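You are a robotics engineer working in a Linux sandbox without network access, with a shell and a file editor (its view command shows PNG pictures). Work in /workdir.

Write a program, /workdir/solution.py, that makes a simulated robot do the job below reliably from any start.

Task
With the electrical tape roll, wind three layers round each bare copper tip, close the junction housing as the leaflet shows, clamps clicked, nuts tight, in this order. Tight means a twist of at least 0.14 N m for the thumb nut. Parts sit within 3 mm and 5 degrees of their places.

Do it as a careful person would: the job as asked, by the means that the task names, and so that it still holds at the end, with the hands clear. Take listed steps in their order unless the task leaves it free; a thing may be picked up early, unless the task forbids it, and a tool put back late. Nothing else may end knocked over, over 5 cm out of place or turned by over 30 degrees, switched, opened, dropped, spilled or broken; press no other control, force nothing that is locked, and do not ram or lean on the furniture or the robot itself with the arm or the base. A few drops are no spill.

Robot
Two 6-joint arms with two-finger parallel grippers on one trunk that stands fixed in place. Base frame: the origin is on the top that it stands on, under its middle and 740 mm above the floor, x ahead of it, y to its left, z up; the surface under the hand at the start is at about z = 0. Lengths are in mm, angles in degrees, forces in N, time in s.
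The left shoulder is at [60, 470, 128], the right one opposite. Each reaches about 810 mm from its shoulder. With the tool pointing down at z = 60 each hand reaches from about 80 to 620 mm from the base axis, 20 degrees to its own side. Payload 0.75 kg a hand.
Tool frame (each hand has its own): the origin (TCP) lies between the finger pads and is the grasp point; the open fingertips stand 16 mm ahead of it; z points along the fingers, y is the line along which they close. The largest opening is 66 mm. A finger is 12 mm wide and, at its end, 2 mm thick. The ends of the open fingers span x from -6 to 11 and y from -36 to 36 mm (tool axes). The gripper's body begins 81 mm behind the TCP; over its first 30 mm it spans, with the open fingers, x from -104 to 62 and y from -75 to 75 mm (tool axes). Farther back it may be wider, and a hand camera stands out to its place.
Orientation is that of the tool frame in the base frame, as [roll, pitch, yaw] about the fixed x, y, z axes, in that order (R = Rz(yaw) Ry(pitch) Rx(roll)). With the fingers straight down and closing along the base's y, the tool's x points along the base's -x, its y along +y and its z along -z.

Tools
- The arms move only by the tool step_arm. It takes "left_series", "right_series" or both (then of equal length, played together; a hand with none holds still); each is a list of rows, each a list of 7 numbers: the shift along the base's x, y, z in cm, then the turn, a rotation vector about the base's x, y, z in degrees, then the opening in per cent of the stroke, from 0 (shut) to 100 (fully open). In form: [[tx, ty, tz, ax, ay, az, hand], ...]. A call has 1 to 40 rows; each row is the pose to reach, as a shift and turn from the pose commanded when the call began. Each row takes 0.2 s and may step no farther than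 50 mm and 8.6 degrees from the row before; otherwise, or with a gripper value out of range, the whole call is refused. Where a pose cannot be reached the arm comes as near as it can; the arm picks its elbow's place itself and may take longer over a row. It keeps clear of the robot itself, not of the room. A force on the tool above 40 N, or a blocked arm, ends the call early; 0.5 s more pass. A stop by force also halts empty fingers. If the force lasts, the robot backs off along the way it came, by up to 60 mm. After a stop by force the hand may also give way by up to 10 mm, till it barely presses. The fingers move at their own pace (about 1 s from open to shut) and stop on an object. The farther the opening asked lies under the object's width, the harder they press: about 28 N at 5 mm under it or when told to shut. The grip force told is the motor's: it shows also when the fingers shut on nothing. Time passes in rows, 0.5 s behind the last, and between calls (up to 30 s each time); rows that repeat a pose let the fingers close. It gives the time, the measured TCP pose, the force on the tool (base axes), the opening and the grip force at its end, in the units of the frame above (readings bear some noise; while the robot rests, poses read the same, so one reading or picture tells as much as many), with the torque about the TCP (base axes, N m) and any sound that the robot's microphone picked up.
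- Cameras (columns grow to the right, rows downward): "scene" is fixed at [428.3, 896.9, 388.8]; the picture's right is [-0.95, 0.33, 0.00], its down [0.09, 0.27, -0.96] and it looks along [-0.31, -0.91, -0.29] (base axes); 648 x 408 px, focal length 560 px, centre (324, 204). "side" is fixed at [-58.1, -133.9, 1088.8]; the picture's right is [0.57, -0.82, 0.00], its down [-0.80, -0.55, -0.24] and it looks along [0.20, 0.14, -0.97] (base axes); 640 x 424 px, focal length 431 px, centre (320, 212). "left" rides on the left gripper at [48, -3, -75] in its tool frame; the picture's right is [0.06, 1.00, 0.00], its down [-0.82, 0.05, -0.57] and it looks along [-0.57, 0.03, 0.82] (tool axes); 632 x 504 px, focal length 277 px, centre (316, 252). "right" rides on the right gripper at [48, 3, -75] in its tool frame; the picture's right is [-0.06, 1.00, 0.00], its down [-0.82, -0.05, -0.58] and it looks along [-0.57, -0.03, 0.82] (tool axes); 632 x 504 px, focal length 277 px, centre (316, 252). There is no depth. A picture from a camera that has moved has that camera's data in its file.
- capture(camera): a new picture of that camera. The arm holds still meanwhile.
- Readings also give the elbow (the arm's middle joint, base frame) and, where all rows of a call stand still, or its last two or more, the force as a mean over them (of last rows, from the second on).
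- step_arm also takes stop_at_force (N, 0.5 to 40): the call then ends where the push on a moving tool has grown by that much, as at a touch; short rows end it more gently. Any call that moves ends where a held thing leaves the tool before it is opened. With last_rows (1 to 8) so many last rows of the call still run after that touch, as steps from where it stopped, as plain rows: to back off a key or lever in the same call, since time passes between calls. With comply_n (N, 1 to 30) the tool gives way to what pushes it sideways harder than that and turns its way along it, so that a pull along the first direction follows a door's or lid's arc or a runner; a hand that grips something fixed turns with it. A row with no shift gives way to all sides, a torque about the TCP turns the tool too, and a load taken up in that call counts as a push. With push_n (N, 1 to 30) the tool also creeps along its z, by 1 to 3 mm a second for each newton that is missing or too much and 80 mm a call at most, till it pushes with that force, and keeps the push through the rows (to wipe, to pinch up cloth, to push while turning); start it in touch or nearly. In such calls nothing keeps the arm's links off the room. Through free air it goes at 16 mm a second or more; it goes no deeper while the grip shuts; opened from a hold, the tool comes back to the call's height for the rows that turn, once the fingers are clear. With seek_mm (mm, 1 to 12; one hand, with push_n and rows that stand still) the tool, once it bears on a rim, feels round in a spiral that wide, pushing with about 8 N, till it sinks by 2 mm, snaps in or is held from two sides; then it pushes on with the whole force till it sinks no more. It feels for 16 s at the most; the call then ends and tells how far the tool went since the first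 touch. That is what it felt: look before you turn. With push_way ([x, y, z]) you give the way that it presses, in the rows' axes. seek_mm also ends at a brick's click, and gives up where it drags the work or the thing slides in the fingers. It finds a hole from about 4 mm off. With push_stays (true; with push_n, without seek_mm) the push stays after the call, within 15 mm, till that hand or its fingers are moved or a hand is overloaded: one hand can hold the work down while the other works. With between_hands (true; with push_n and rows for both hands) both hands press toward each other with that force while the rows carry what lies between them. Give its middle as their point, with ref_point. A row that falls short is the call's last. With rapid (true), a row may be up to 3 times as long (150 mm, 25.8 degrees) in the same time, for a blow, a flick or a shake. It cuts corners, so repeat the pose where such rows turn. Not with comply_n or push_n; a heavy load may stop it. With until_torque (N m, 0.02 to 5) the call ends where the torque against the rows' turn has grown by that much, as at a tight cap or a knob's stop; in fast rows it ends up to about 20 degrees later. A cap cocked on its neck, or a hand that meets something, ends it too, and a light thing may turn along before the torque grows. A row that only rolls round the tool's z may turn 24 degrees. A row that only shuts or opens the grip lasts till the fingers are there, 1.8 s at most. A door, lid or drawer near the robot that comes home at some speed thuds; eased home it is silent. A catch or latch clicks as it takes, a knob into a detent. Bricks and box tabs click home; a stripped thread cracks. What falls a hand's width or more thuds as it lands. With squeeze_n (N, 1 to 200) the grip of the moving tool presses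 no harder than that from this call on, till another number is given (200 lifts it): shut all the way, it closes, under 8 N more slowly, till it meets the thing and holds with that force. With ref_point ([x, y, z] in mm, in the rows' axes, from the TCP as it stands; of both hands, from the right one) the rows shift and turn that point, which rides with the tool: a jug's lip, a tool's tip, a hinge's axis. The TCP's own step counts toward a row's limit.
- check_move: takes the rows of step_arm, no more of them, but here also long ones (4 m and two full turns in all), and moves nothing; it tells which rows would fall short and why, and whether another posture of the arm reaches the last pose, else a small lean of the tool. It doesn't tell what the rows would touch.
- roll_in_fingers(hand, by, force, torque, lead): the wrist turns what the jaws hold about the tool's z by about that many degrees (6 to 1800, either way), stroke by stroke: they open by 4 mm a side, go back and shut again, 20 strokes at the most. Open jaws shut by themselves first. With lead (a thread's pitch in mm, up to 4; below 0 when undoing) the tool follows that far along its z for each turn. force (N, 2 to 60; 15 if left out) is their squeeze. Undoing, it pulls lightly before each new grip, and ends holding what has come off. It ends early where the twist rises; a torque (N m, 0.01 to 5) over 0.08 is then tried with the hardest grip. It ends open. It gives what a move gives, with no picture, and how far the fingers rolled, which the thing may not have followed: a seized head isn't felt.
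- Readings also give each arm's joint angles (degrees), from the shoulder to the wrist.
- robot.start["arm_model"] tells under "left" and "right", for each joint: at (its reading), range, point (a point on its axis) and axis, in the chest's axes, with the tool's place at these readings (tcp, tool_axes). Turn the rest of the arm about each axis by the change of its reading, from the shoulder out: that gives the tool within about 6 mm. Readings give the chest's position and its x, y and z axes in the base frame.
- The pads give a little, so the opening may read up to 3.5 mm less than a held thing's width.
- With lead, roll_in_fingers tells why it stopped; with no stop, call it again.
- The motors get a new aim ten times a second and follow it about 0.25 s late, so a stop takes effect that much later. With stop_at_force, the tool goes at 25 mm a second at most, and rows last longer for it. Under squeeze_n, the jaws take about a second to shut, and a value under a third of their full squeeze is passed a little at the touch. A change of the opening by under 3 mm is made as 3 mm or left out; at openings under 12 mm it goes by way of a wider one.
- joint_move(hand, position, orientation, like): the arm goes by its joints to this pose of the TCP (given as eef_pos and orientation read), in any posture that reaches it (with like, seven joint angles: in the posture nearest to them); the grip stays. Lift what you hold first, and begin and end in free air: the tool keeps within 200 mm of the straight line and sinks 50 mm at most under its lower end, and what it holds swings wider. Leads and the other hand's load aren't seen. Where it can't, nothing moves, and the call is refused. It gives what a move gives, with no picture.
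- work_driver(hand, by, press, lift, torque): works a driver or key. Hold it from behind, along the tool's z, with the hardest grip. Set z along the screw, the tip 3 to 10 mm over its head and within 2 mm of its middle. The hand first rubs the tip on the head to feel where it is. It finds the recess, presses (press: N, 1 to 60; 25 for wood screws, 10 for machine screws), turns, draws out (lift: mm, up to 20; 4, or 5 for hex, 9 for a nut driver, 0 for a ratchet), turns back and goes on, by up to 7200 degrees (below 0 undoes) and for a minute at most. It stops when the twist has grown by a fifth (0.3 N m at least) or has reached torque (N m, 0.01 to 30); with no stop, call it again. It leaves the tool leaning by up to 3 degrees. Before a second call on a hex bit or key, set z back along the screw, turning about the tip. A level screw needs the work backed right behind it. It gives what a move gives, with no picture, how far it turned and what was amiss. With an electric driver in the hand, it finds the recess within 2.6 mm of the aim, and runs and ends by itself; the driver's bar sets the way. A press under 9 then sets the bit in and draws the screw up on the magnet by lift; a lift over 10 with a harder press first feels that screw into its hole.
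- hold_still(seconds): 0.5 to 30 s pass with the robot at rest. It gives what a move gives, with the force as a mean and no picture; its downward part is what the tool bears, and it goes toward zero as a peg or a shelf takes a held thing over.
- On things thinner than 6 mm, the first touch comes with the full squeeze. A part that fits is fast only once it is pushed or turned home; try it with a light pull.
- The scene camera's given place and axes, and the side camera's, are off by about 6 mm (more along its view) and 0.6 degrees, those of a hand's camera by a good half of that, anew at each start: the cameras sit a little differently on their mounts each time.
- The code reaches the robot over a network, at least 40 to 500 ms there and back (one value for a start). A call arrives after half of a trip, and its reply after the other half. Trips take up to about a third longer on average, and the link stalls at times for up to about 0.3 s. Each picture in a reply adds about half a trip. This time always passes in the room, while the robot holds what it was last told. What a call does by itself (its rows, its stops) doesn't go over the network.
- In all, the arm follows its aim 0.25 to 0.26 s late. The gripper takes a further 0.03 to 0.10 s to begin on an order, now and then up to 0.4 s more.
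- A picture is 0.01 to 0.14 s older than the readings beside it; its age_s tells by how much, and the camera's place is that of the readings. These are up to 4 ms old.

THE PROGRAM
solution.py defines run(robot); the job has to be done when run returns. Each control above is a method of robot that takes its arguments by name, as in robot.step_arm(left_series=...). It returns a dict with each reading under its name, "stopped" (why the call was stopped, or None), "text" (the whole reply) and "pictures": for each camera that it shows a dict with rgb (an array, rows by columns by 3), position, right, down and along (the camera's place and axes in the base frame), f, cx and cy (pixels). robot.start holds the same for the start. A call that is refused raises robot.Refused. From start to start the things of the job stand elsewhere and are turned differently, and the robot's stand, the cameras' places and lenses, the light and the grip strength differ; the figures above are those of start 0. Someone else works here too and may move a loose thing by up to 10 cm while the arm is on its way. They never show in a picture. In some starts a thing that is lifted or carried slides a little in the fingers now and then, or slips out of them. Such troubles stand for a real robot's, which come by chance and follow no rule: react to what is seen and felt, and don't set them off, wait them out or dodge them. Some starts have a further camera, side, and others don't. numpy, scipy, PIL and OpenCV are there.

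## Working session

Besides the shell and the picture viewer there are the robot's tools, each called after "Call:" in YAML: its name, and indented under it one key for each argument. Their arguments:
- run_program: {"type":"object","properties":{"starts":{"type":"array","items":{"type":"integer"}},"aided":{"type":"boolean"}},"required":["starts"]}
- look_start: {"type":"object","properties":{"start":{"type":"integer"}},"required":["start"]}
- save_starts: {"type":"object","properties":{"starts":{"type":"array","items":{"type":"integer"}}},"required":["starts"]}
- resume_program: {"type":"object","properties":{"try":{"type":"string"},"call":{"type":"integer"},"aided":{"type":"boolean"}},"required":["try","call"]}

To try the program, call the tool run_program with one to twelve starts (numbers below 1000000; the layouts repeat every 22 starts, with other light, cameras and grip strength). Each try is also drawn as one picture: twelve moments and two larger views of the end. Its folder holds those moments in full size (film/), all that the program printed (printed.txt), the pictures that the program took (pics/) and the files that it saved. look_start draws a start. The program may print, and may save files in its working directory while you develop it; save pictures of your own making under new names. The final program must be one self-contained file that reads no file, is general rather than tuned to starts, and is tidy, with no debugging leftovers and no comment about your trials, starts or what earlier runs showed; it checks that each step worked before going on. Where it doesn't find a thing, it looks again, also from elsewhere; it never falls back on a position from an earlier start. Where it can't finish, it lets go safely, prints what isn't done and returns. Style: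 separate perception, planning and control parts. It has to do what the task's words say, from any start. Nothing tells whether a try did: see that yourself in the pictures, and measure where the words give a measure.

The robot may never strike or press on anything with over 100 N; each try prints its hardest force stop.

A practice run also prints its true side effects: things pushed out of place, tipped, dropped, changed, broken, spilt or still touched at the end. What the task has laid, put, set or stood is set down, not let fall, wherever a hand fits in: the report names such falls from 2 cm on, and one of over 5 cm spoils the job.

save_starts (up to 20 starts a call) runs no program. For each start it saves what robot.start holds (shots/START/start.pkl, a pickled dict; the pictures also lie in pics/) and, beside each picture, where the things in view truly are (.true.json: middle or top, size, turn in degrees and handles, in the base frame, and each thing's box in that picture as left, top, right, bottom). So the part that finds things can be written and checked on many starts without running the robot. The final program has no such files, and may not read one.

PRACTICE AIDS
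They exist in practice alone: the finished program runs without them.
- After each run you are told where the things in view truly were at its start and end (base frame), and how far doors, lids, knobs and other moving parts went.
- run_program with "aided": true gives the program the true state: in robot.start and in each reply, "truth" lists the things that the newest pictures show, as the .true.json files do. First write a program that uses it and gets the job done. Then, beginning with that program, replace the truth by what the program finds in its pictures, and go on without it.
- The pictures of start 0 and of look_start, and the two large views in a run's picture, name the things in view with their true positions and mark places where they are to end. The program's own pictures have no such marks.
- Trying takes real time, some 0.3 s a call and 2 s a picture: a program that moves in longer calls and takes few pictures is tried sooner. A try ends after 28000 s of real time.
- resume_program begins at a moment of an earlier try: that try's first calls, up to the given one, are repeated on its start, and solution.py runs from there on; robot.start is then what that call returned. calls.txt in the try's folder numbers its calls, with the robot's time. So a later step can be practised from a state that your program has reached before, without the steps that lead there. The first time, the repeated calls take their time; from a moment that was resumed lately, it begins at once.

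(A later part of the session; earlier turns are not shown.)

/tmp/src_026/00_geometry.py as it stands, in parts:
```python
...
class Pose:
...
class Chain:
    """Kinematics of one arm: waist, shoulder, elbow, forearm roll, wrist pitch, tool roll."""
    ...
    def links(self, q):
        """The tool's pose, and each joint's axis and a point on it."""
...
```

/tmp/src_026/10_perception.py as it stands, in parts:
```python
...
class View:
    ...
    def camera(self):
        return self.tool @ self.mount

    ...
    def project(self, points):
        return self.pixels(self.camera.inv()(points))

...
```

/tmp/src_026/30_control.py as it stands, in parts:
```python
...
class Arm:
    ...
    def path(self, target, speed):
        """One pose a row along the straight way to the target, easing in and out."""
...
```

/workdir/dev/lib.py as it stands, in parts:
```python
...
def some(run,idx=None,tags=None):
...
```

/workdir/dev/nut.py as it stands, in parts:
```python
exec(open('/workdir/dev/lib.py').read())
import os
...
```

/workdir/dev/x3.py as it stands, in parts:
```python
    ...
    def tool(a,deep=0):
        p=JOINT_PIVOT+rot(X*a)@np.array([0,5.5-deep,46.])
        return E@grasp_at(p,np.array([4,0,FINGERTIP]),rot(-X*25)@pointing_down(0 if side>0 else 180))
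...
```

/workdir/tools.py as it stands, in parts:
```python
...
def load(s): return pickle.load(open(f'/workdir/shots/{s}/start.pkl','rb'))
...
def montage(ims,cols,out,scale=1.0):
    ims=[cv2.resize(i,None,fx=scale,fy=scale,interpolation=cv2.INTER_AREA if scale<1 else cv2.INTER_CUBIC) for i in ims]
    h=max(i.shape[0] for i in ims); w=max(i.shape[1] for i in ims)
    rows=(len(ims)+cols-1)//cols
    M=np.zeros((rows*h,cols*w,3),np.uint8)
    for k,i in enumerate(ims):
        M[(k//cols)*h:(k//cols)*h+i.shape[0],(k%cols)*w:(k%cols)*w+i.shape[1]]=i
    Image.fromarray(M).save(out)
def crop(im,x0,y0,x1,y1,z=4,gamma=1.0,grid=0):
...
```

```bash
cd /workdir && awk '/STEP the right clamp/{f=1} f' runs/028_start119/trace.txt | grep -v "   fit\|sweep\|housing\|look_again" | cut -c1-210 | head -70
```

```text
STEP the right clamp 788.1 11:12:00 285 MB
plan lead clamp [ 87.5 231.1   7.1] -> 5.7 right direct [ 180.4 -112.5   21.9] 40 [ 0.4  0.6 -0.6] [-0.   0.6 -0.8] 13.8s
  . 803.3 r grip<pick 3 [ 199.2 -401.2  251.8] F [-1.6 -1.4 -1. ] g 53.9 
  . 806.5 l travel<pick 13 [199.2 400.9 251.7] F [-2.1 -0.1 -2.7] g 66.1 
  . 810.6 r travel<pick 15 [239.8   5.1 249.1] F [-2.8 -4.1 -1.4] g 53.9 
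  . 813.0 r travel<pick 9 [ 83.8 166.  254. ] F [ 0.9 -9.7 -2.8] g 53.9 
  >> 814.6 r right hand out of reach, approached as far as the arm can: row 5 (row 5: the arm would meet the robot's body; short by 5.0 mm and 0.0 degrees) | the right forearm leant on something, up to 7 N
  . 815.4 r travel<pick 8 [ 95.3 213.1 107.7] F [1.2 0.8 0.3] g 53.9 
TROUBLE the right clamp Trouble("the right hand was held up: hand out of reach, approached as far as the arm can: row 5 (row 5: the arm would meet the robot's body; short by 5.0 mm and 0.0 degrees)") 815.4
  . 816.6 r grip<let_go 3 [ 95.5 213.4 108.1] F [-1.5  1.2 -0.6] g 66.1 
  . 818.8 r rise<let_go 8 [ 95.6 214.3 144.6] F [ 0.   0.3 -3.3] g 66.1 
  . 821.0 r park<free_hands 6 [ 96.9 154.7 252. ] F [-0.5 10.3  1.8] g 66.1 
  . 825.2 r park<free_hands 18 [ 237.4 -311.2  253.7] F [0.7 2.  0.8] g 66.1 
  . 826.8 r park<free_hands 5 [ 199.8 -399.4  251.9] F [1.2 2.6 2. ] g 66.1 
  . 827.8 r park<free_hands 2 [ 201.2 -399.3  248.4] F [ 0.  -1.3  3.7] g 66.1 
  . 828.8 l park<free_hands 2 [201.1 398.8 249. ] F [-0.2 -0.9  3.2] g 66.1 
STOCK H [180.2   0.    0. ] 0.1 [('cover', array([235.8, 446.6,  10.3]), array([0., 0., 1.])), ('tape roll', array([  38.2, -327.3,    9.1]), array([0., 0., 1.])), ('thumb nut', array([  91.7, -174.2,    7.4]),
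STEP the right clamp 860.5 11:13:17 331 MB
plan lead clamp [ 87.2 231.    7.3] -> 5.7 right direct [ 180.4 -112.5   21.9] 40 [ 0.4  0.6 -0.6] [-0.   0.6 -0.8] 14.6s
  . 878.4 r grip<pick 3 [229.7 -30.1 251.9] F [0.2 0.7 0.5] g 53.9 
  >> 881.6 r right hand out of reach, approached as far as the arm can: row 13 (row 13: the arm would meet the robot's body; short by 16.0 mm and 3.0 degrees)
  . 882.4 r travel<pick 16 [103.9 199.2  89.8] F [ 0.3 -8.5 -1.2] g 53.9 
TROUBLE the right clamp Trouble("the right hand was held up: hand out of reach, approached as far as the arm can: row 13 (row 13: the arm would meet the robot's body; short by 16.0 mm and 3.0 degrees)") 882.4
  . 884.1 r grip<let_go 3 [105.1 199.3  90.8] F [ 1.3 -3.   0.4] g 66.1 
  . 886.3 r rise<let_go 8 [105.6 200.  129. ] F [ 0.9 -0.8 -2.7] g 66.1 
  . 888.5 r park<free_hands 6 [106.7 141.5 254.1] F [-0.5  7.6  1. ] g 66.1 
  . 893.1 r park<free_hands 20 [ 199.  -399.   253.8] F [2.  3.4 3.5] g 66.1 
  . 894.0 r park<free_hands 2 [ 200.3 -398.6  249.9] F [ 0.3 -2.   2.2] g 66.1 
  . 895.0 l park<free_hands 2 [200.4 399.1 249.6] F [1.3 0.8 2.1] g 66.1 
STOCK H [180.2   0.    0. ] 0.1 [('thumb nut', array([  91.9, -173.1,    8. ]), array([0., 0., 1.])), ('cover', array([235.8, 446.1,   9.4]), array([0., 0., 1.])), ('thumb nut', array([  43.3, -105.2,    8.1]),
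STEP the right clamp 927.3 11:14:31 337 MB
plan lead clamp [ 87.8 231.8   7. ] -> 5.7 right direct [ 180.4 -112.5   21.9] 40 [ 0.4  0.6 -0.6] [-0.   0.6 -0.8] 14.1s
  . 944.8 r grip<pick 3 [180.5 -21.5 253.1] F [0.9 1.9 2. ] g 53.9 
  >> 948.1 r right hand out of reach, approached as far as the arm can: row 13 (row 13: the arm would meet the robot's body; short by 20.0 mm and 4.0 degrees)
  . 948.9 r travel<pick 16 [102.9 195.8  92.5] F [ 0.3 -5.7 -1.3] g 53.9 
TROUBLE the right clamp Trouble("the right hand was held up: hand out of reach, approached as far as the arm can: row 13 (row 13: the arm would meet the robot's body; short by 20.0 mm and 4.0 degrees)") 948.9
  . 950.5 r grip<let_go 3 [102.7 196.4  92.9] F [-0.4 -2.1 -1. ] g 66.1 
  . 952.7 r rise<let_go 8 [102.7 197.2 130.5] F [-0.3 -0.7 -2.9] g 66.1 
  . 954.7 r park<free_hands 6 [104.3 137.6 249.1] F [-0.3 10.5  2.3] g 66.1 
  . 959.4 r park<free_hands 20 [ 197.8 -399.6  252.3] F [1.2 3.1 2.6] g 66.1 
  . 960.3 r park<free_hands 2 [ 200.3 -399.3  250. ] F [0.  1.5 2.7] g 66.1 
  . 961.3 l park<free_hands 2 [199.5 401.  250.4] F [-0.2 -1.1  2.7] g 66.1 
STOCK H [180.2   0.    0. ] 0.1 [('cover', array([235.9, 447.3,   9.8]), array([0., 0., 1.])), ('thumb nut', array([  92.1, -173.1,    8.4]), array([0., 0., 1.])), ('tape roll', array([  39. , -328. ,    8.7]),
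STEP the right clamp 992.8 11:15:43 343 MB
plan lead clamp [ 87.2 230.8   7. ] -> 5.7 right direct [ 180.4 -112.5   21.9] 40 [ 0.4  0.6 -0.6] [-0.   0.6 -0.8] 14.0s
  . 1010.2 r grip<pick 3 [199.7   0.4 251.3] F [0.9 2.7 2.1] g 53.9 
  >> 1013.4 r right hand out of reach, approached as far as the arm can: row 13 (row 13: the arm would meet the robot's body; short by 13.0 mm and 3.0 degrees) | the right forearm leant on something, up to 5 N
  . 1014.2 r travel<pick 16 [103.7 199.9  91.5] F [ 0.7  0.7 -0.1] g 53.9 
TROUBLE the right clamp Trouble("the right hand was held up: hand out of reach, approached as far as the arm can: row 13 (row 13: the arm would meet the robot's body; short by 13.0 mm and 3.0 degrees)") 1014.2
  . 1015.4 r grip<let_go 3 [104.4 199.4  91.7] F [ 1.4 -7.  -1.6] g 66.1 
  . 1017.6 r rise<let_go 8 [105.1 200.3 132. ] F [-0.1 -3.5 -2.6] g 66.1 
  . 1019.7 r park<free_hands 6 [106.4 140.4 247.5] F [-0.5  9.9  1.3] g 66.1 
  . 1024.3 r park<free_hands 20 [ 197.9 -398.9  251. ] F [2.2 3.  3.1] g 66.1 
  . 1025.3 r park<free_hands 2 [ 200.2 -400.2  249.3] F [-1.9  0.3 -2.3] g 66.1 
  . 1026.3 l park<free_hands 2 [200.7 399.5 248.6] F [-2.7 -0.8 -2.9] g 66.1 
```

```bash
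cd /workdir && grep -H "leant\|would meet" runs/*/trace.txt | sed 's/hand out of reach, approached as far as the arm can//' | cut -c1-220; grep -n "fit tape roll off" runs/028_start112/trace.txt | cut -c1-100 | sed -n '1,200p' | awk 'NR%2==0'
```

```text
runs/009_start25/trace.txt:  >> 430.4 r the right wrist leant on something, up to 9 N
runs/014_start26/trace.txt:  >> 901.5 l left : row 3 (row 3: the arm would meet the robot's body; short by 6.0 mm and 1.0 degrees)
runs/014_start26/trace.txt:TROUBLE the right clamp Trouble("the left hand was held up: : row 3 (row 3: the arm would meet the robot's body; short by 6.0 mm and 1.0 degrees)") 902.4
runs/014_start26/trace.txt:  >> 970.7 l left : row 3 (row 3: the arm would meet the robot's body; short by 11.0 mm and 1.0 degrees)
runs/014_start26/trace.txt:TROUBLE the right clamp Trouble("the left hand was held up: : row 3 (row 3: the arm would meet the robot's body; short by 11.0 mm and 1.0 degrees)") 971.5
runs/014_start26/trace.txt:  >> 1038.3 l left : row 2 (row 2: the arm would meet the robot's body; short by 6.0 mm and 1.0 degrees)
runs/014_start26/trace.txt:TROUBLE the right clamp Trouble("the left hand was held up: : row 2 (row 2: the arm would meet the robot's body; short by 6.0 mm and 1.0 degrees)") 1039.1
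runs/014_start26/trace.txt:  >> 1106.5 l left : row 3 (row 3: the arm would meet the robot's body; short by 9.0 mm and 1.0 degrees)
runs/014_start26/trace.txt:TROUBLE the right clamp Trouble("the left hand was held up: : row 3 (row 3: the arm would meet the robot's body; short by 9.0 mm and 1.0 degrees)") 1107.3
runs/014_start36/trace.txt:  >> 91.1 r right : row 3 (row 3: the arm would meet the robot's body; short by 5.0 mm and 0.0 degrees)
runs/014_start36/trace.txt:TROUBLE taping the left tip Trouble("the right hand was held up: : row 3 (row 3: the arm would meet the robot's body; short by 5.0 mm and 0.0 degrees)") 91.9
runs/014_start36/trace.txt:  >> 147.1 r right : row 2 (row 2: the arm would meet the robot's body; short by 5.0 mm and 0.0 degrees)
runs/014_start36/trace.txt:TROUBLE taping the left tip Trouble("the right hand was held up: : row 2 (row 2: the arm would meet the robot's body; short by 5.0 mm and 0.0 degrees)") 148.0
runs/014_start36/trace.txt:  >> 202.4 r right : row 3 (row 3: the arm would meet the robot's body; short by 4.0 mm and 0.0 degrees)
runs/014_start36/trace.txt:TROUBLE taping the left tip Trouble("the right hand was held up: : row 3 (row 3: the arm would meet the robot's body; short by 4.0 mm and 0.0 degrees)") 203.2
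runs/014_start36/trace.txt:  >> 258.8 r right : row 3 (row 3: the arm would meet the robot's body; short by 5.0 mm and 0.0 degrees)
runs/014_start36/trace.txt:TROUBLE taping the left tip Trouble("the right hand was held up: : row 3 (row 3: the arm would meet the robot's body; short by 5.0 mm and 0.0 degrees)") 259.6
runs/016_start37/trace.txt:  >> 113.2 r right : row 3 (row 3: the arm would meet the robot's body; short by 3.0 mm and 0.0 degrees)
runs/016_start37/trace.txt:  >> 115.6 r right : row 2 (row 2: the arm would meet the robot's body; short by 5.0 mm and 1.0 degrees)
runs/025_start97/trace.txt:  >> 581.7 r right : row 1 (row 1: the arm would meet the robot's body; short by 28.0 mm and 1.0 degrees)
runs/025_start97/trace.txt:TROUBLE the left clamp Trouble("the right hand was held up: : row 1 (row 1: the arm would meet the robot's body; short by 28.0 mm and 1.0 degrees)") 582.4
runs/026_start86/trace.txt:  >> 295.4 r right : row 2 (row 2: the arm would meet the robot's body; short by 10.0 mm and 1.0 degrees)
runs/026_start86/trace.txt:TROUBLE the right clamp Trouble("the right hand was held up: : row 2 (row 2: the arm would meet the robot's body; short by 10.0 mm and 1.0 degrees)") 296.2
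runs/028_start119/trace.txt:  >> 814.6 r right : row 5 (row 5: the arm would meet the robot's body; short by 5.0 mm and 0.0 degrees) | the right forearm leant on something, up to 7 N
runs/028_start119/trace.txt:TROUBLE the right clamp Trouble("the right hand was held up: : row 5 (row 5: the arm would meet the robot's body; short by 5.0 mm and 0.0 degrees)") 815.4
runs/028_start119/trace.txt:  >> 881.6 r right : row 13 (row 13: the arm would meet the robot's body; short by 16.0 mm and 3.0 degrees)
runs/028_start119/trace.txt:TROUBLE the right clamp Trouble("the right hand was held up: : row 13 (row 13: the arm would meet the robot's body; short by 16.0 mm and 3.0 degrees)") 882.4
runs/028_start119/trace.txt:  >> 948.1 r right : row 13 (row 13: the arm would meet the robot's body; short by 20.0 mm and 4.0 degrees)
runs/028_start119/trace.txt:TROUBLE the right clamp Trouble("the right hand was held up: : row 13 (row 13: the arm would meet the robot's body; short by 20.0 mm and 4.0 degrees)") 948.9
runs/028_start119/trace.txt:  >> 1013.4 r right : row 13 (row 13: the arm would meet the robot's body; short by 13.0 mm and 3.0 degrees) | the right forearm leant on something, up to 5 N
runs/028_start119/trace.txt:TROUBLE the right clamp Trouble("the right hand was held up: : row 13 (row 13: the arm would meet the robot's body; short by 13.0 mm and 3.0 degrees)") 1014.2
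317:   fit tape roll off [-0.1  0.8  0.2  2.5  0.5  0.3] 0.83 133
323:   fit tape roll off [ -0.4   0.5   4.9 -10.6   7.4   0.2] 0.28 44
329:   fit tape roll off [ 0.2  0.  -4.4 -0.4 -1.2  0.2] 0.81 134
352:   fit tape roll off [ 0.7  0.6 -3.8 -0.2  1.7 -0.1] 0.55 91
368:   fit tape roll off [ 0.9  0.7 -4.6  2.5 -3.7  0. ] 0.78 128
384:   fit tape roll off [ 0.1  0.3 -0.5  1.2 -0.5 -0.2] 0.81 133
400:   fit tape roll off [ 0.3  0.3 -0.5  1.7 -1.5  0.1] 0.77 127
416:   fit tape roll off [-0.1  0.  -0.   0.5  0.1  0.1] 0.80 132
432:   fit tape roll off [-0.1 -0.   0.1  0.   0.1  0.1] 0.81 133
448:   fit tape roll off [-0.   0.1 -0.1  0.7  0.2  0. ] 0.85 140
464:   fit tape roll off [ 0.1  0.   0.   0.1 -0.9  0.1] 0.76 124
481:   fit tape roll off [ 0.1  0.2 -0.3  1.5 -0.4  0.2] 0.78 128
497:   fit tape roll off [ 0.1  0.1 -0.2  0.4 -0.5  0.2] 0.79 129
513:   fit tape roll off [ 0.2  0.4 -0.6  1.6 -0.8 -0. ] 0.80 132
529:   fit tape roll off [ 0.1  0.1 -0.   0.4 -0.6  0.1] 0.74 122
545:   fit tape roll off [ 0.2  0.3 -0.6  2.  -0.8  0.2] 0.80 132
561:   fit tape roll off [ 0.1  0.1 -0.1  0.4 -0.3  0. ] 0.78 128
```

```bash
cd /workdir && python - <<'E'
import glob,re
for f in sorted(glob.glob('runs/02[358]*/trace.txt')):
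    L=open(f).read().split('\n')
    i=[k for k,l in enumerate(L) if l.startswith('STEP taping the right')]
    j=[k for k,l in enumerate(L) if l.startswith('STEP putting the roll')]
    if not i or not j: continue
    def fits(a,b): return [l.split('off')[1] for l in L[a:b] if 'fit tape roll off' in l][1::2]
    A,B,C=fits(0,i[0]),fits(i[0],j[0]),fits(j[0],j[0]+40)
    print(f[5:17],A[0],'|',A[-1],'|',B[0],'|',C[:1])
E
```

```text
023_start33/  [ 2.5 -2.7  5.6  0.7  0.2 -0. ] 0.42 65 |  [ 1.   0.5  2.6  1.4 -3.3 -0. ] 0.44 72 |  [ 1.   1.   0.8  0.3 -0.1  0. ] 0.84 138 | [' [ 1.7 -1.9  5.6  0.4  0.5  0. ] 0.42 66']
023_start60/  [ 1.6  1.8  3.4  2.5 -3.  -0.3] 0.56 91 |  [  0.4  -0.8   4.1   5.2 -11.3   0. ] 0.39 60 |  [-0.2 -0.3  1.3  4.5 -4.8  0. ] 0.89 142 | [' [ 0.7  1.4  0.8  3.4 -1.1  0. ] 0.82 135']
023_start66/  [ 0.1  0.   0.8  0.3  0.1 -0.5] 0.92 153 |  [ 0.3  0.2  1.   1.1 -1.1  0.2] 0.70 114 |  [ 0.1 -0.   0.8  0.2 -0.1  0. ] 0.85 140 | [' [ 0.7  0.6 -0.3  0.2  0.2 -0.3] 0.86 143']
023_start67/  [ 0.2  0.7  2.1 -0.9 -2.  -0.1] 0.51 83 |  [ 0.3  0.5  1.4  3.3 -2.1 -0.1] 0.57 95 |  [ 0.4  0.3  1.5  3.1 -2.5  0.1] 0.54 89 | [' [ 0.1  1.3  2.5 -0.8 -1.6  0.2] 0.50 80']
023_start68/  [-0.4  0.2  4.6  2.9  5.7  0.1] 0.38 61 |  [  1.5   0.8   4.2   6.6 -10.9  -0.4] 0.47 75 |  [ 0.3  0.2  0.5  0.2 -1.  -0. ] 0.76 125 | [' [ 2.1 -0.6  3.6 -2.6 -3.7 -0.1] 0.39 65']
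023_start69/  [ 1.  -0.   1.1  0.5 -1.9  0.7] 0.80 128 |  [ 1.1  0.9  4.3  5.9 -7.   0. ] 0.38 61 |  [ 0.4  0.3  1.8  0.4 -0.4  0.1] 0.73 117 | [' [ 1.1 -0.   0.9  0.4 -2.2  0.5] 0.80 129']
023_start70/  [ 1.   1.   1.   1.7 -1.   0.3] 0.87 139 |  [ 0.7  0.5  1.8  0.4 -0.9  0.1] 0.74 118 |  [ 0.4  0.3  2.  -0.3  0.4 -0.1] 0.89 143 | [' [ 1.7  1.9  0.8  1.7 -1.4 -0.1] 0.86 137']
023_start71/  [ 0.7 -0.1  0.6  0.5 -2.3  0.5] 0.81 131 |  [ 0.6 -0.4  2.9  1.2 -5.9 -0.3] 0.34 55 |  [ 0.2  0.  -3.1  1.2 -1.  -0.2] 0.77 125 | [' [ -1.7  -0.   -2.8   2.4 -12.3   0. ] 0.49 82']
023_start72/  [ 0.2  0.4  2.9 -0.3  1.6  0.2] 0.49 76 |  [ 0.7 -0.4  4.4  1.9 -8.1 -0.6] 0.42 66 |  [ 0.1  0.1  0.4  0.6 -0.8  0.2] 0.75 120 | [' [0.7 0.6 3.8 0.1 0.1 0.2] 0.47 74']
023_start73/  [-0.5 -2.   2.7 -0.9 -0.4  0.4] 0.50 80 |  [ 0.   0.4  1.5  1.1 -0.1  0.1] 0.68 113 |  [ 0.2  0.4  1.4  0.9 -0.3 -0.2] 0.67 111 | [' [-0.5 -1.7  2.9 -0.6  0.5 -0.2] 0.61 99']
025_start102  [ 1.   2.   4.1 -1.5  0.3 -0.2] 0.46 72 |  [-0.5 -0.4  3.2  2.5 -2.2 -0. ] 0.55 89 |  [-0.6 -0.4  2.4  1.6 -0.4 -0.3] 0.73 119 | [' [-0.1  0.5  2.7 -7.2  6.2 -0.1] 0.50 79']
025_start103  [-0.8 -1.   4.2  0.2  3.8  0.1] 0.59 98 |  [ 0.5 -1.1  4.3 -1.1 -7.5 -0.4] 0.38 60 |  [ 0.1  0.1 -0.1 -0.1 -0.2  0.1] 0.79 129 | [' [-1.6  1.8 -1.7  4.2  6.1 -0. ] 0.44 73']
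025_start71/  [ 0.2 -0.1  0.2  0.6 -1.3  0.6] 0.84 136 |  [ 0.   0.  -0.   1.  -0.6 -0. ] 0.76 122 |  [-0.  -0.  -0.1  0.4 -0.3 -0. ] 0.92 147 | [' [ 0.4  0.  -0.7  0.1 -2.6 -0.1] 0.82 132']
025_start83/  [ 0.2  0.9  0.7  0.4  0.6 -0.2] 0.85 142 |  [ 0.9  0.6  1.3  1.1 -1.9  0.2] 0.62 104 |  [ 0.2  0.2  1.8  0.6 -0.2  0.1] 0.71 119 | [' [-0.5 -1.1  1.   3.6 -1.5 -0.1] 0.81 132']
025_start84/  [ 1.3  0.4  2.4  1.1 -3.2  0.1] 0.39 65 |  [ 1.   0.3  2.9  1.3 -3.9 -0.2] 0.44 73 |  [ 0.8  1.3  1.7  2.8 -0.7  0. ] 0.56 94 | [' [ 1.4  0.   1.9 -0.7 -2.8 -0. ] 0.55 92']
025_start85/  [ 2.3 -3.6  5.9  0.3 -0.3  0. ] 0.42 64 |  [ 0.4 -0.2  4.   1.2 -4.2  0.1] 0.41 66 |  [ 0.4  0.4  1.6 -0.1 -0.4 -0. ] 0.77 127 | [' [ 2.4 -3.5  5.8  0.5 -0.1  0. ] 0.41 63']
025_start86/  [ 0.1  0.5  4.7  1.8  4.3 -0.2] 0.43 67 |  [ 0.1 -0.   0.1  0.1 -0.8  0.1] 0.77 125 |  [-0.1 -0.  -0.1  0.1  0.5 -0.1] 0.88 144 | [' [ 1.4 -0.4  6.  -1.1  3.  -0. ] 0.34 53']
025_start87/  [-0.9  0.2  2.6 -1.2 -0.3 -0.1] 0.57 92 |  [ 0.5  0.1  1.5  2.3 -3.7  0.1] 0.43 70 |  [-0.1 -0.2 -1.6 -0.2 -0.3  0.3] 0.64 105 | [' [-0.9  0.1 -1.1 -1.6  1.3 -0.5] 0.51 83']
025_start96/  [-1.6  0.5  0.7  4.5  1.2  0.1] 0.33 52 |  [ 0.5 -0.4  5.1  2.4 -7.3 -0.3] 0.46 71 |  [-0.5 -0.5  1.4 -1.1  0.9 -0.4] 0.86 139 | [' [-1.2  0.9  4.   8.3  5.7  0.4] 0.48 77']
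025_start97/  [-0.  -0.   0.9 -3.5 -0.5  0.1] 0.91 149 |  [ 1.3 -1.4  0.9 -2.7 -2.3 -0. ] 0.52 84 |  [ 1.  -1.4  1.3 -2.8 -2.3 -0.1] 0.41 67 | [' [ 1.6 -1.8  0.9 -3.5 -2.9  0.1] 0.38 63']
028_start111  [-0.7  2.7  2.5 -0.  -0.7  0. ] 0.45 72 |  [-1.2 -1.9  3.2  1.6 -3.5 -0.1] 0.41 65 |  [-0.4 -0.8  1.3  2.4 -3.1  0. ] 0.50 82 | [' [-0.8  2.2  1.5 -0.3 -0.4  0.2] 0.51 83']
028_start114  [0.9 0.8 0.8 0.6 0.  0.1] 0.86 140 |  [ 0.7  0.5  1.3 -0.1  0.1  0.1] 0.81 131 |  [0.7 0.6 1.2 0.1 0.4 0.2] 0.90 145 | [' [ 0.8  0.8  0.8  0.2 -0.1  0. ] 0.85 138']
028_start115  [ 0.5 -0.1  0.6  0.3 -1.2  0.4] 0.80 128 |  [-0.4 -0.8  0.4  2.5 -3.3  0. ] 0.76 121 |  [-0.8 -1.   0.9  1.9 -1.8  0. ] 0.89 143 | [' [-1.4 -0.2  1.2  0.5 -2.7 -0.3] 0.81 128']
028_start119  [ 0.   0.1  0.8 -2.6 -0.3 -0. ] 0.94 154 |  [ 1.1 -0.9  0.7 -2.6 -3.1 -0.1] 0.48 79 |  [ 0.9 -0.7  0.9 -2.2 -2.7  0.1] 0.54 90 | [' [ 0.4 -0.3 -0.   0.1  0.2  0. ] 0.84 138']
028_start120  [-0.9  0.8  1.7 -0.6 -0.8 -0.5] 0.59 96 |  [-0.1 -1.1  2.5  0.7 -3.9 -0.1] 0.41 66 |  [-0.4 -0.2  0.5  1.2  0.3  0.4] 0.74 121 | [' [-2.   1.7 -4.  -5.  -3.7  0.1] 0.66 107']
```

```bash
cd /workdir && ls runs/027_start115/film; python - <<'E'
from tools import *
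import glob
f=sorted(glob.glob('runs/027_start115/film/*'))
im=np.array(Image.open(f[0]).convert('RGB'));print(im.shape)
E
ls runs | head -12; ls runs/001*/ runs/002*/ | head -30
```

```text
00_0s.png
01_37s.png
02_77s.png
03_115s.png
04_160s.png
05_224s.png
06_311s.png
07_428s.png
08_587s.png
09_688s.png
10_813s.png
11_943s.png
(400, 640, 3)
003_start0
004_start0
005_start0
005_start4
005_start9
006_start0
007_start22
007_start23
007_start24
008_start22
009_start25
010_start0ls: cannot access 'runs/001*/': No such file or directory
ls: cannot access 'runs/002*/': No such file or directory
```

```bash
cd /workdir && ls runs/003_start0/pics runs/004_start0/pics | grep png | tr '\n' ' '; python - <<'E'
from tools import *
import glob
f=sorted(glob.glob('runs/003_start0/pics/*.png'))+sorted(glob.glob('runs/004_start0/pics/*.png'))
f=[x for x in f if '000_' not in x][:24]
montage([np.array(Image.open(x).convert('RGB')) for x in f],6,'pics/m1.png',0.35)
E
```

```text
ls: cannot access 'runs/003_start0/pics': No such file or directory
ls: cannot access 'runs/004_start0/pics': No such file or directory
Traceback (most recent call last):
  File "<stdin>", line 5, in <module>
  File "/workdir/tools.py", line 7, in montage
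    h=max(i.shape[0] for i in ims); w=max(i.shape[1] for i in ims)
ValueError: max() iterable argument is empty
```

View /workdir/pics/m1.png

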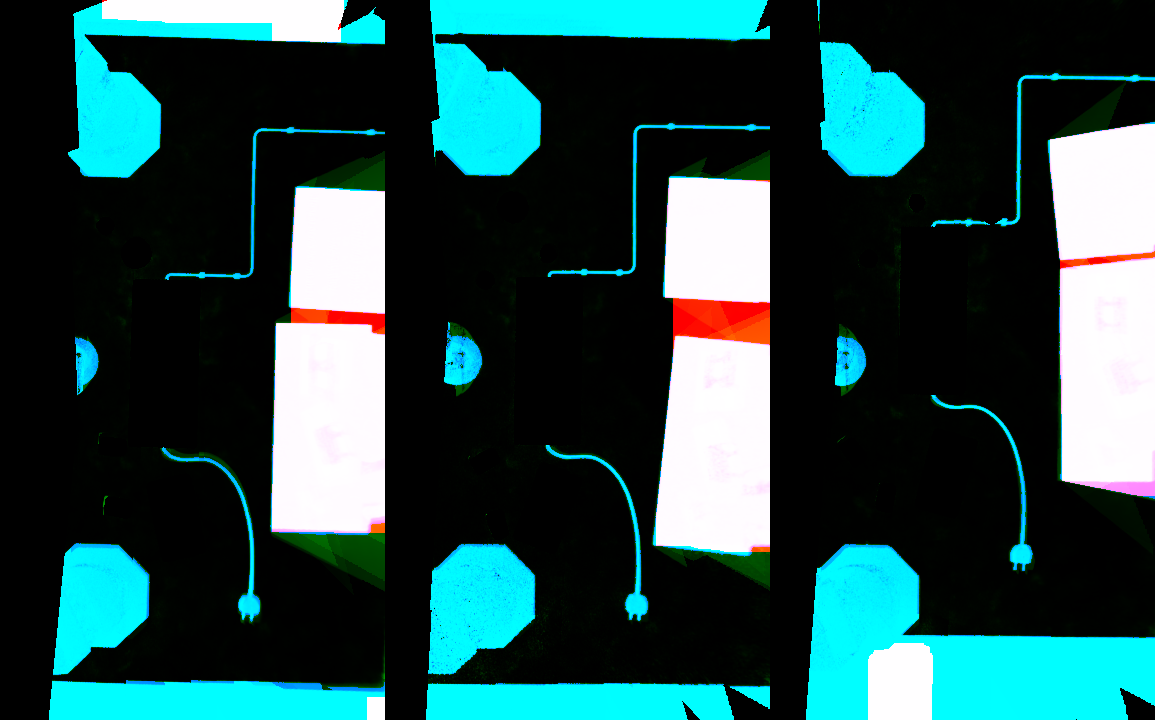

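```bash
cd /workdir && python - <<'E'
from tools import *
import glob
f=sorted(glob.glob('runs/027_start115/pics/*.png'))
f=[x for x in f if '000_' not in x][:24]
print([x[-14:] for x in f])
montage([np.array(Image.open(x).convert('RGB')) for x in f],6,'pics/m1.png',0.35)
E
```

```text
['s/008_left.png', 's/010_left.png', 's/013_left.png', 's/015_left.png', 's/017_left.png', 's/020_left.png', '/024_right.png', '/026_right.png', '/028_right.png', '/031_right.png', '/033_right.png', '/035_right.png', '/039_right.png', '/042_right.png', '/045_right.png', '/047_right.png', '/050_right.png', 's/054_left.png', 's/056_left.png', 's/059_left.png', 's/061_left.png', 's/064_left.png', '/070_right.png', '/076_right.png']
```

View /workdir/pics/m1.png

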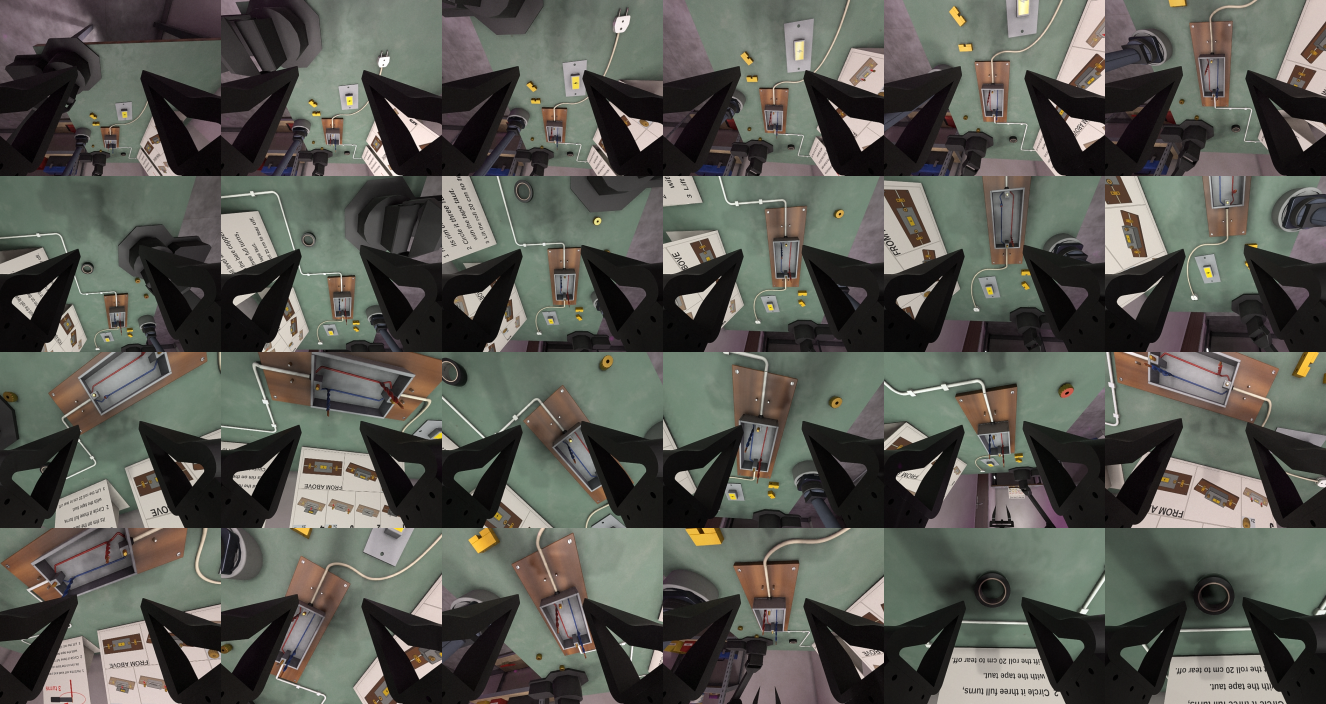

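```bash
cd /workdir && python - <<'E'
exec(open('dev/lib.py').read())
import re,os
def seg(a,b,c,d):
    P=np.linspace(a,b,61);u=np.subtract(d,c);t=np.clip((P-c)@u/(u@u),0,1);D=np.linalg.norm(P-(c+t[:,None]*u),axis=1);return D.min(),D.argmin()/60
for d in sorted(glob.glob('runs/0[12]*')):
    if not os.path.exists(d+'/calls.pkl') or d<'runs/014': continue
    C=pickle.load(open(d+'/calls.pkl','rb'));T=open(d+'/trace.txt').read()
    ev={float(m[0]):m[1] for m in re.findall(r'>> ([\d.]+) . (.*(?:would meet|leant).*)',T)}
    best=(999,)
    for h,t,q,F,M,g in C:
        ch=Chain(1 if h=='left' else -1);tool,ax,pts=ch.links(q)
        r=seg(pts[2],pts[3],np.array((0,0,98.)),np.array((-165,0,570.)))
        if t in ev: print(d[5:],t,h,'EVENT',np.round(r,2),'wrist',pts[3].round(),'tool',tool.p.round(),tool.R[:,2],'leant' in ev[t])
        elif not any(abs(t-e)<8 for e in ev): best=min(best,(round(r[0]),r[1],t,h,tuple(pts[3].round().tolist())))
    if best[0]<90: print(d[5:],'   else',best)
E
```

```text
014_start26 901.5 left EVENT [341.44   1.  ] wrist [ 30. 332. 248.] tool [ 23. 335.  49.] [-0.03  0.01 -1.  ] False
014_start26 970.7 left EVENT [339.12   1.  ] wrist [ 27. 330. 252.] tool [ 20. 337.  52.] [-0.03  0.03 -1.  ] False
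014_start26 1038.3 left EVENT [341.03   1.  ] wrist [ 30. 332. 251.] tool [ 23. 336.  51.] [-0.04  0.02 -1.  ] False
014_start26 1106.5 left EVENT [340.25   1.  ] wrist [ 30. 331. 251.] tool [ 24. 337.  51.] [-0.03  0.03 -1.  ] False
014_start36 91.1 right EVENT [351.37   1.  ] wrist [  59. -338.  224.] tool [  50. -292.   30.] [-0.05  0.23 -0.97] False
014_start36 147.1 right EVENT [355.19   1.  ] wrist [  57. -342.  228.] tool [  49. -295.   33.] [-0.04  0.23 -0.97] False
014_start36 202.4 right EVENT [351.31   1.  ] wrist [  58. -338.  224.] tool [  49. -293.   30.] [-0.04  0.22 -0.97] False
014_start36 258.8 right EVENT [351.52   1.  ] wrist [  57. -338.  226.] tool [  48. -293.   31.] [-0.04  0.22 -0.97] False
016_start37 113.2 right EVENT [332.72   1.  ] wrist [  51. -321.  222.] tool [  48. -309.   22.] [-0.02  0.06 -1.  ] False
016_start37 115.6 right EVENT [332.6   1. ] wrist [  52. -320.  221.] tool [  48. -310.   21.] [-0.02  0.05 -1.  ] False
020_start51    else (68, np.float64(0.6666666666666666), 313.1, 'left', (20.0, -106.0, 216.0))
023_start73    else (68, np.float64(0.6666666666666666), 1330.7, 'left', (19.0, -105.0, 216.0))
025_start97 581.7 right EVENT [70.33  0.73] wrist [ 14.  88. 239.] tool [ 94. 215. 107.] [ 0.4   0.64 -0.66] False
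026_start86 295.4 right EVENT [64.58  0.67] wrist [ 12. 107. 227.] tool [ 37. 174.  41.] [ 0.13  0.34 -0.93] False
028_start119 814.6 right EVENT [70.34  0.75] wrist [ 14.  85. 238.] tool [101. 207. 106.] [ 0.43  0.61 -0.66] True
028_start119 881.6 right EVENT [70.01  0.73] wrist [ 17.  88. 228.] tool [109. 194.  86.] [ 0.46  0.53 -0.71] False
028_start119 948.1 right EVENT [70.3   0.73] wrist [ 15.  86. 234.] tool [108. 191.  91.] [ 0.46  0.52 -0.72] False
028_start119 1013.4 right EVENT [70.5   0.73] wrist [ 17.  88. 231.] tool [109. 194.  89.] [ 0.46  0.53 -0.71] True
```

```bash
cd /workdir && python - <<'E'
import glob,re,numpy as np
for f in sorted(glob.glob('runs/02*/trace.txt')):
    L=open(f).read().split('\n');out=[]
    for k,l in enumerate(L):
        if l.startswith('#') and ' look_at_held' in l and 'fit' in L[k+1] and 'fit' in L[k+2]:
            p=[re.search(r'fit (.*) off \[(.*)\] ([\d.]+) (\d+)',L[k+j]) for j in (1,2)]
            if not all(p): continue
            s=[float(m[3]) for m in p]
            if s[1]>max(.6,s[0]+.12) and int(p[1][4])>30:
                x=np.array(p[1][2].split(),float)
                if np.abs(x[:3]).max()>1.8 or np.abs(x[3:]).max()>6: out.append('   slid %s t=%s %s %s'%(p[1][1],l.split()[-1],x,l.split()[2][13:]))
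        if 'left the tool' in l: out.append('   LOST '+l[5:12]+L[k+1][10:70])
        if l.startswith('#') and 'look_at_held<pick' in l: out.append('pick %s %s'%(L[k+1].split()[2],l.split()[-1]))
    o=[(out[i-1] if out[i-1].startswith('pick') else '')+x for i,x in enumerate(out) if not x.startswith('pick')]
    if o: print(f[5:17]);print('\n'.join(o))
E
```

```text
020_start46/
pick nut 201.8   slid thumb nut t=221.8 [-2.7 -2.3 -1.7 -0.5  2.   0. ] start_thread
020_start50/
pick nut 217.6   slid thumb nut t=283.3 [-2.7  1.1 -2.7  0.1  2.1 -0. ] pick
021_start60/
pick nut 96.0   LOST 99.2 r r travel<set_down 40 [ 264.4 -285.9   54.3] F [-0.9 -0.6 -1.
pick nut 157.8   LOST 161.1 rr travel<set_down 31 [ 191.8 -222.3   61.8] F [ 0.  -0.2 -0.
pick nut 618.0   slid thumb nut t=628.8 [ 3.8  4.3  7.3  3.6 -3.1 -0. ] start_thread
   slid thumb nut t=946.3 [ 5.9  5.1  6.  -4.1  6.2 -5.4] pick
pick nut 1151.7   slid thumb nut t=1159.1 [-1.9 -0.8  0.4 -5.4  7.2 -0. ] start_thread
021_start62/
pick nut 174.5   slid thumb nut t=121.1 [-1.  -3.2  0.1 -6.5  1.3  0.1] pick
021_start64/
pick nut 245.8   slid thumb nut t=322.6 [-0.7  1.7 -6.6 -5.5 -1.4 -0. ] pick
022_start33/
pick nut 280.6   LOST 282.9 ll travel<start_thread 6 [ 81.6 -88.1 115.6] F [-1.6  8.9 -2.
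022_start61/
pick nut 467.3   slid thumb nut t=477.3 [ 4.9 -8.7  3.8  5.9 -0.  -0.1] set_down
023_start33/
pick nut 1022.1   LOST 1212.8  l roll<tighten 2 [161.2 -69.1  72. ] F [-0.3  0.   0. ] g 0
023_start68/
pick roll 93.7   slid tape roll t=265.2 [ 0.6  0.4 -6.1  0.1 -1.6 -0.2] wind
pick off 730.5   LOST 771.6 rr rise<pick 5 [  44.2 -204.    44.3] F [ 1.  -2.3 -1.2] g 0.
023_start71/
pick roll 99.3   slid tape roll t=201.8 [ 2.6  2.9  1.  -3.6  4.   0.2] wind
024_start71/
pick nut 400.7   LOST 408.8 rr travel<set_down 5 [ 286.1 -130.1   42. ] F [ 1.6  2.3 -0.7
024_start77/
pick nut 214.6   slid thumb nut t=405.5 [ 1.7 -0.8  4.5 -0.5 -0.1  0. ] pick
025_start103
pick roll 97.4   slid tape roll t=197.1 [-0.5 -0.6  4.4 -0.3 -0.7  0. ] wind
025_start71/
pick nut 1118.5   LOST 1126.7  r travel<set_down 6 [ 340.  -169.2   53. ] F [ 1.4  1.  -0.
025_start86/
pick clamp 727.1   slid lead clamp t=742.3 [ 1.2 -0.8 -1.7 -5.3 -7.8 -0.1] set_down
025_start87/
pick roll 110.4   slid tape roll t=245.3 [-0.4 -0.   1.9  1.6 -0.1  0.2] wind
026_start71/
pick clamp 375.6   slid lead clamp t=391.0 [-0.1 -0.1  2.5  0.  -1.2  0.8] set_down
026_start96/
pick clamp 478.6   slid lead clamp t=498.2 [ 0.1 -1.9  1.4  5.7 -0.2 -0.7] align
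028_start111
pick nut 1070.8   slid thumb nut t=1115.2 [-3.6 -4.8  0.1 -4.9  4.3  0.2] align
028_start112
pick roll 107.8   slid tape roll t=142.2 [ 0.9  0.7 -4.6  2.5 -3.7  0. ] wind
   LOST 256.9 rr tape<attempt 17 [189.  -84.2 341.5] F [-1.5 -6.3 -5.2] g 0
028_start115
pick off 932.6   slid cover t=940.9 [ 0.1  1.  -6.3 -1.  -0.1  0.2] slip_on
028_start120
pick roll 105.8   slid tape roll t=417.5 [-2.   1.7 -4.  -5.  -3.7  0.1] set_down
```

```bash
cd /workdir && grep "^#" runs/028_start112/trace.txt | sed -n '42,56p'; python - <<'E'
exec(open('dev/lib.py').read())
V=list(some('028_start112',idx=range(44,70)))
o=[]
for v in V:
    H=Pose(*v.d['H']);p=v.project(H((3,-18,25))[None])[0];d=np.linalg.norm(v.camera.p-H.p)
    if d<380 and 70<p[0]<560 and 70<p[1]<430: o.append(crop(v.rgb,int(p[0])-70,int(p[1])-70,int(p[0])+70,int(p[1])+70,3))
for v in some('028_start112',idx=[15,16,20]):
    H=Pose(*v.d['H']);p=v.project(H((0,0,25))[None])[0]
    o.append(crop(v.rgb,int(p[0])-105,int(p[1])-105,int(p[0])+105,int(p[1])+105,2))
print(len(o));montage(o[:3]+o[-3:],3,'pics/m1.png')
E
```

```text
#41 r look_at_held<wind [116.3 -57.5 111.1] t 226.8
#42 r look_at_held<wind [153.8  -2.7 110.7] t 235.4
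#43 r look_at_held<wind [206.9 -40.6 110.3] t 243.9
#44 l sweep<look_again [227.4 621.4 249.4] t 266.3
#45 l sweep<look_again [229.2 498.1 252.5] t 268.3
#46 l sweep<look_again [232.3 377.6 248.5] t 270.2
#47 l sweep<look_again [231.5 259.3 251.2] t 272.2
#48 l sweep<look_again [231.9 143.1 253.3] t 274.1
#49 l sweep<look_again [232.9  32.3 252.5] t 275.8
#50 r sweep<look_again [ 229.1 -620.6  249.5] t 284.8
#51 r sweep<look_again [ 228.7 -498.7  253.1] t 286.8
#52 r sweep<look_again [ 232.9 -378.9  250.7] t 288.7
#53 r sweep<look_again [ 228.5 -259.9  247.6] t 290.7
#54 r sweep<look_again [ 230.6 -139.3  249.4] t 292.6
#55 r sweep<look_again [232.6 -28.  251.4] t 294.3
7
```

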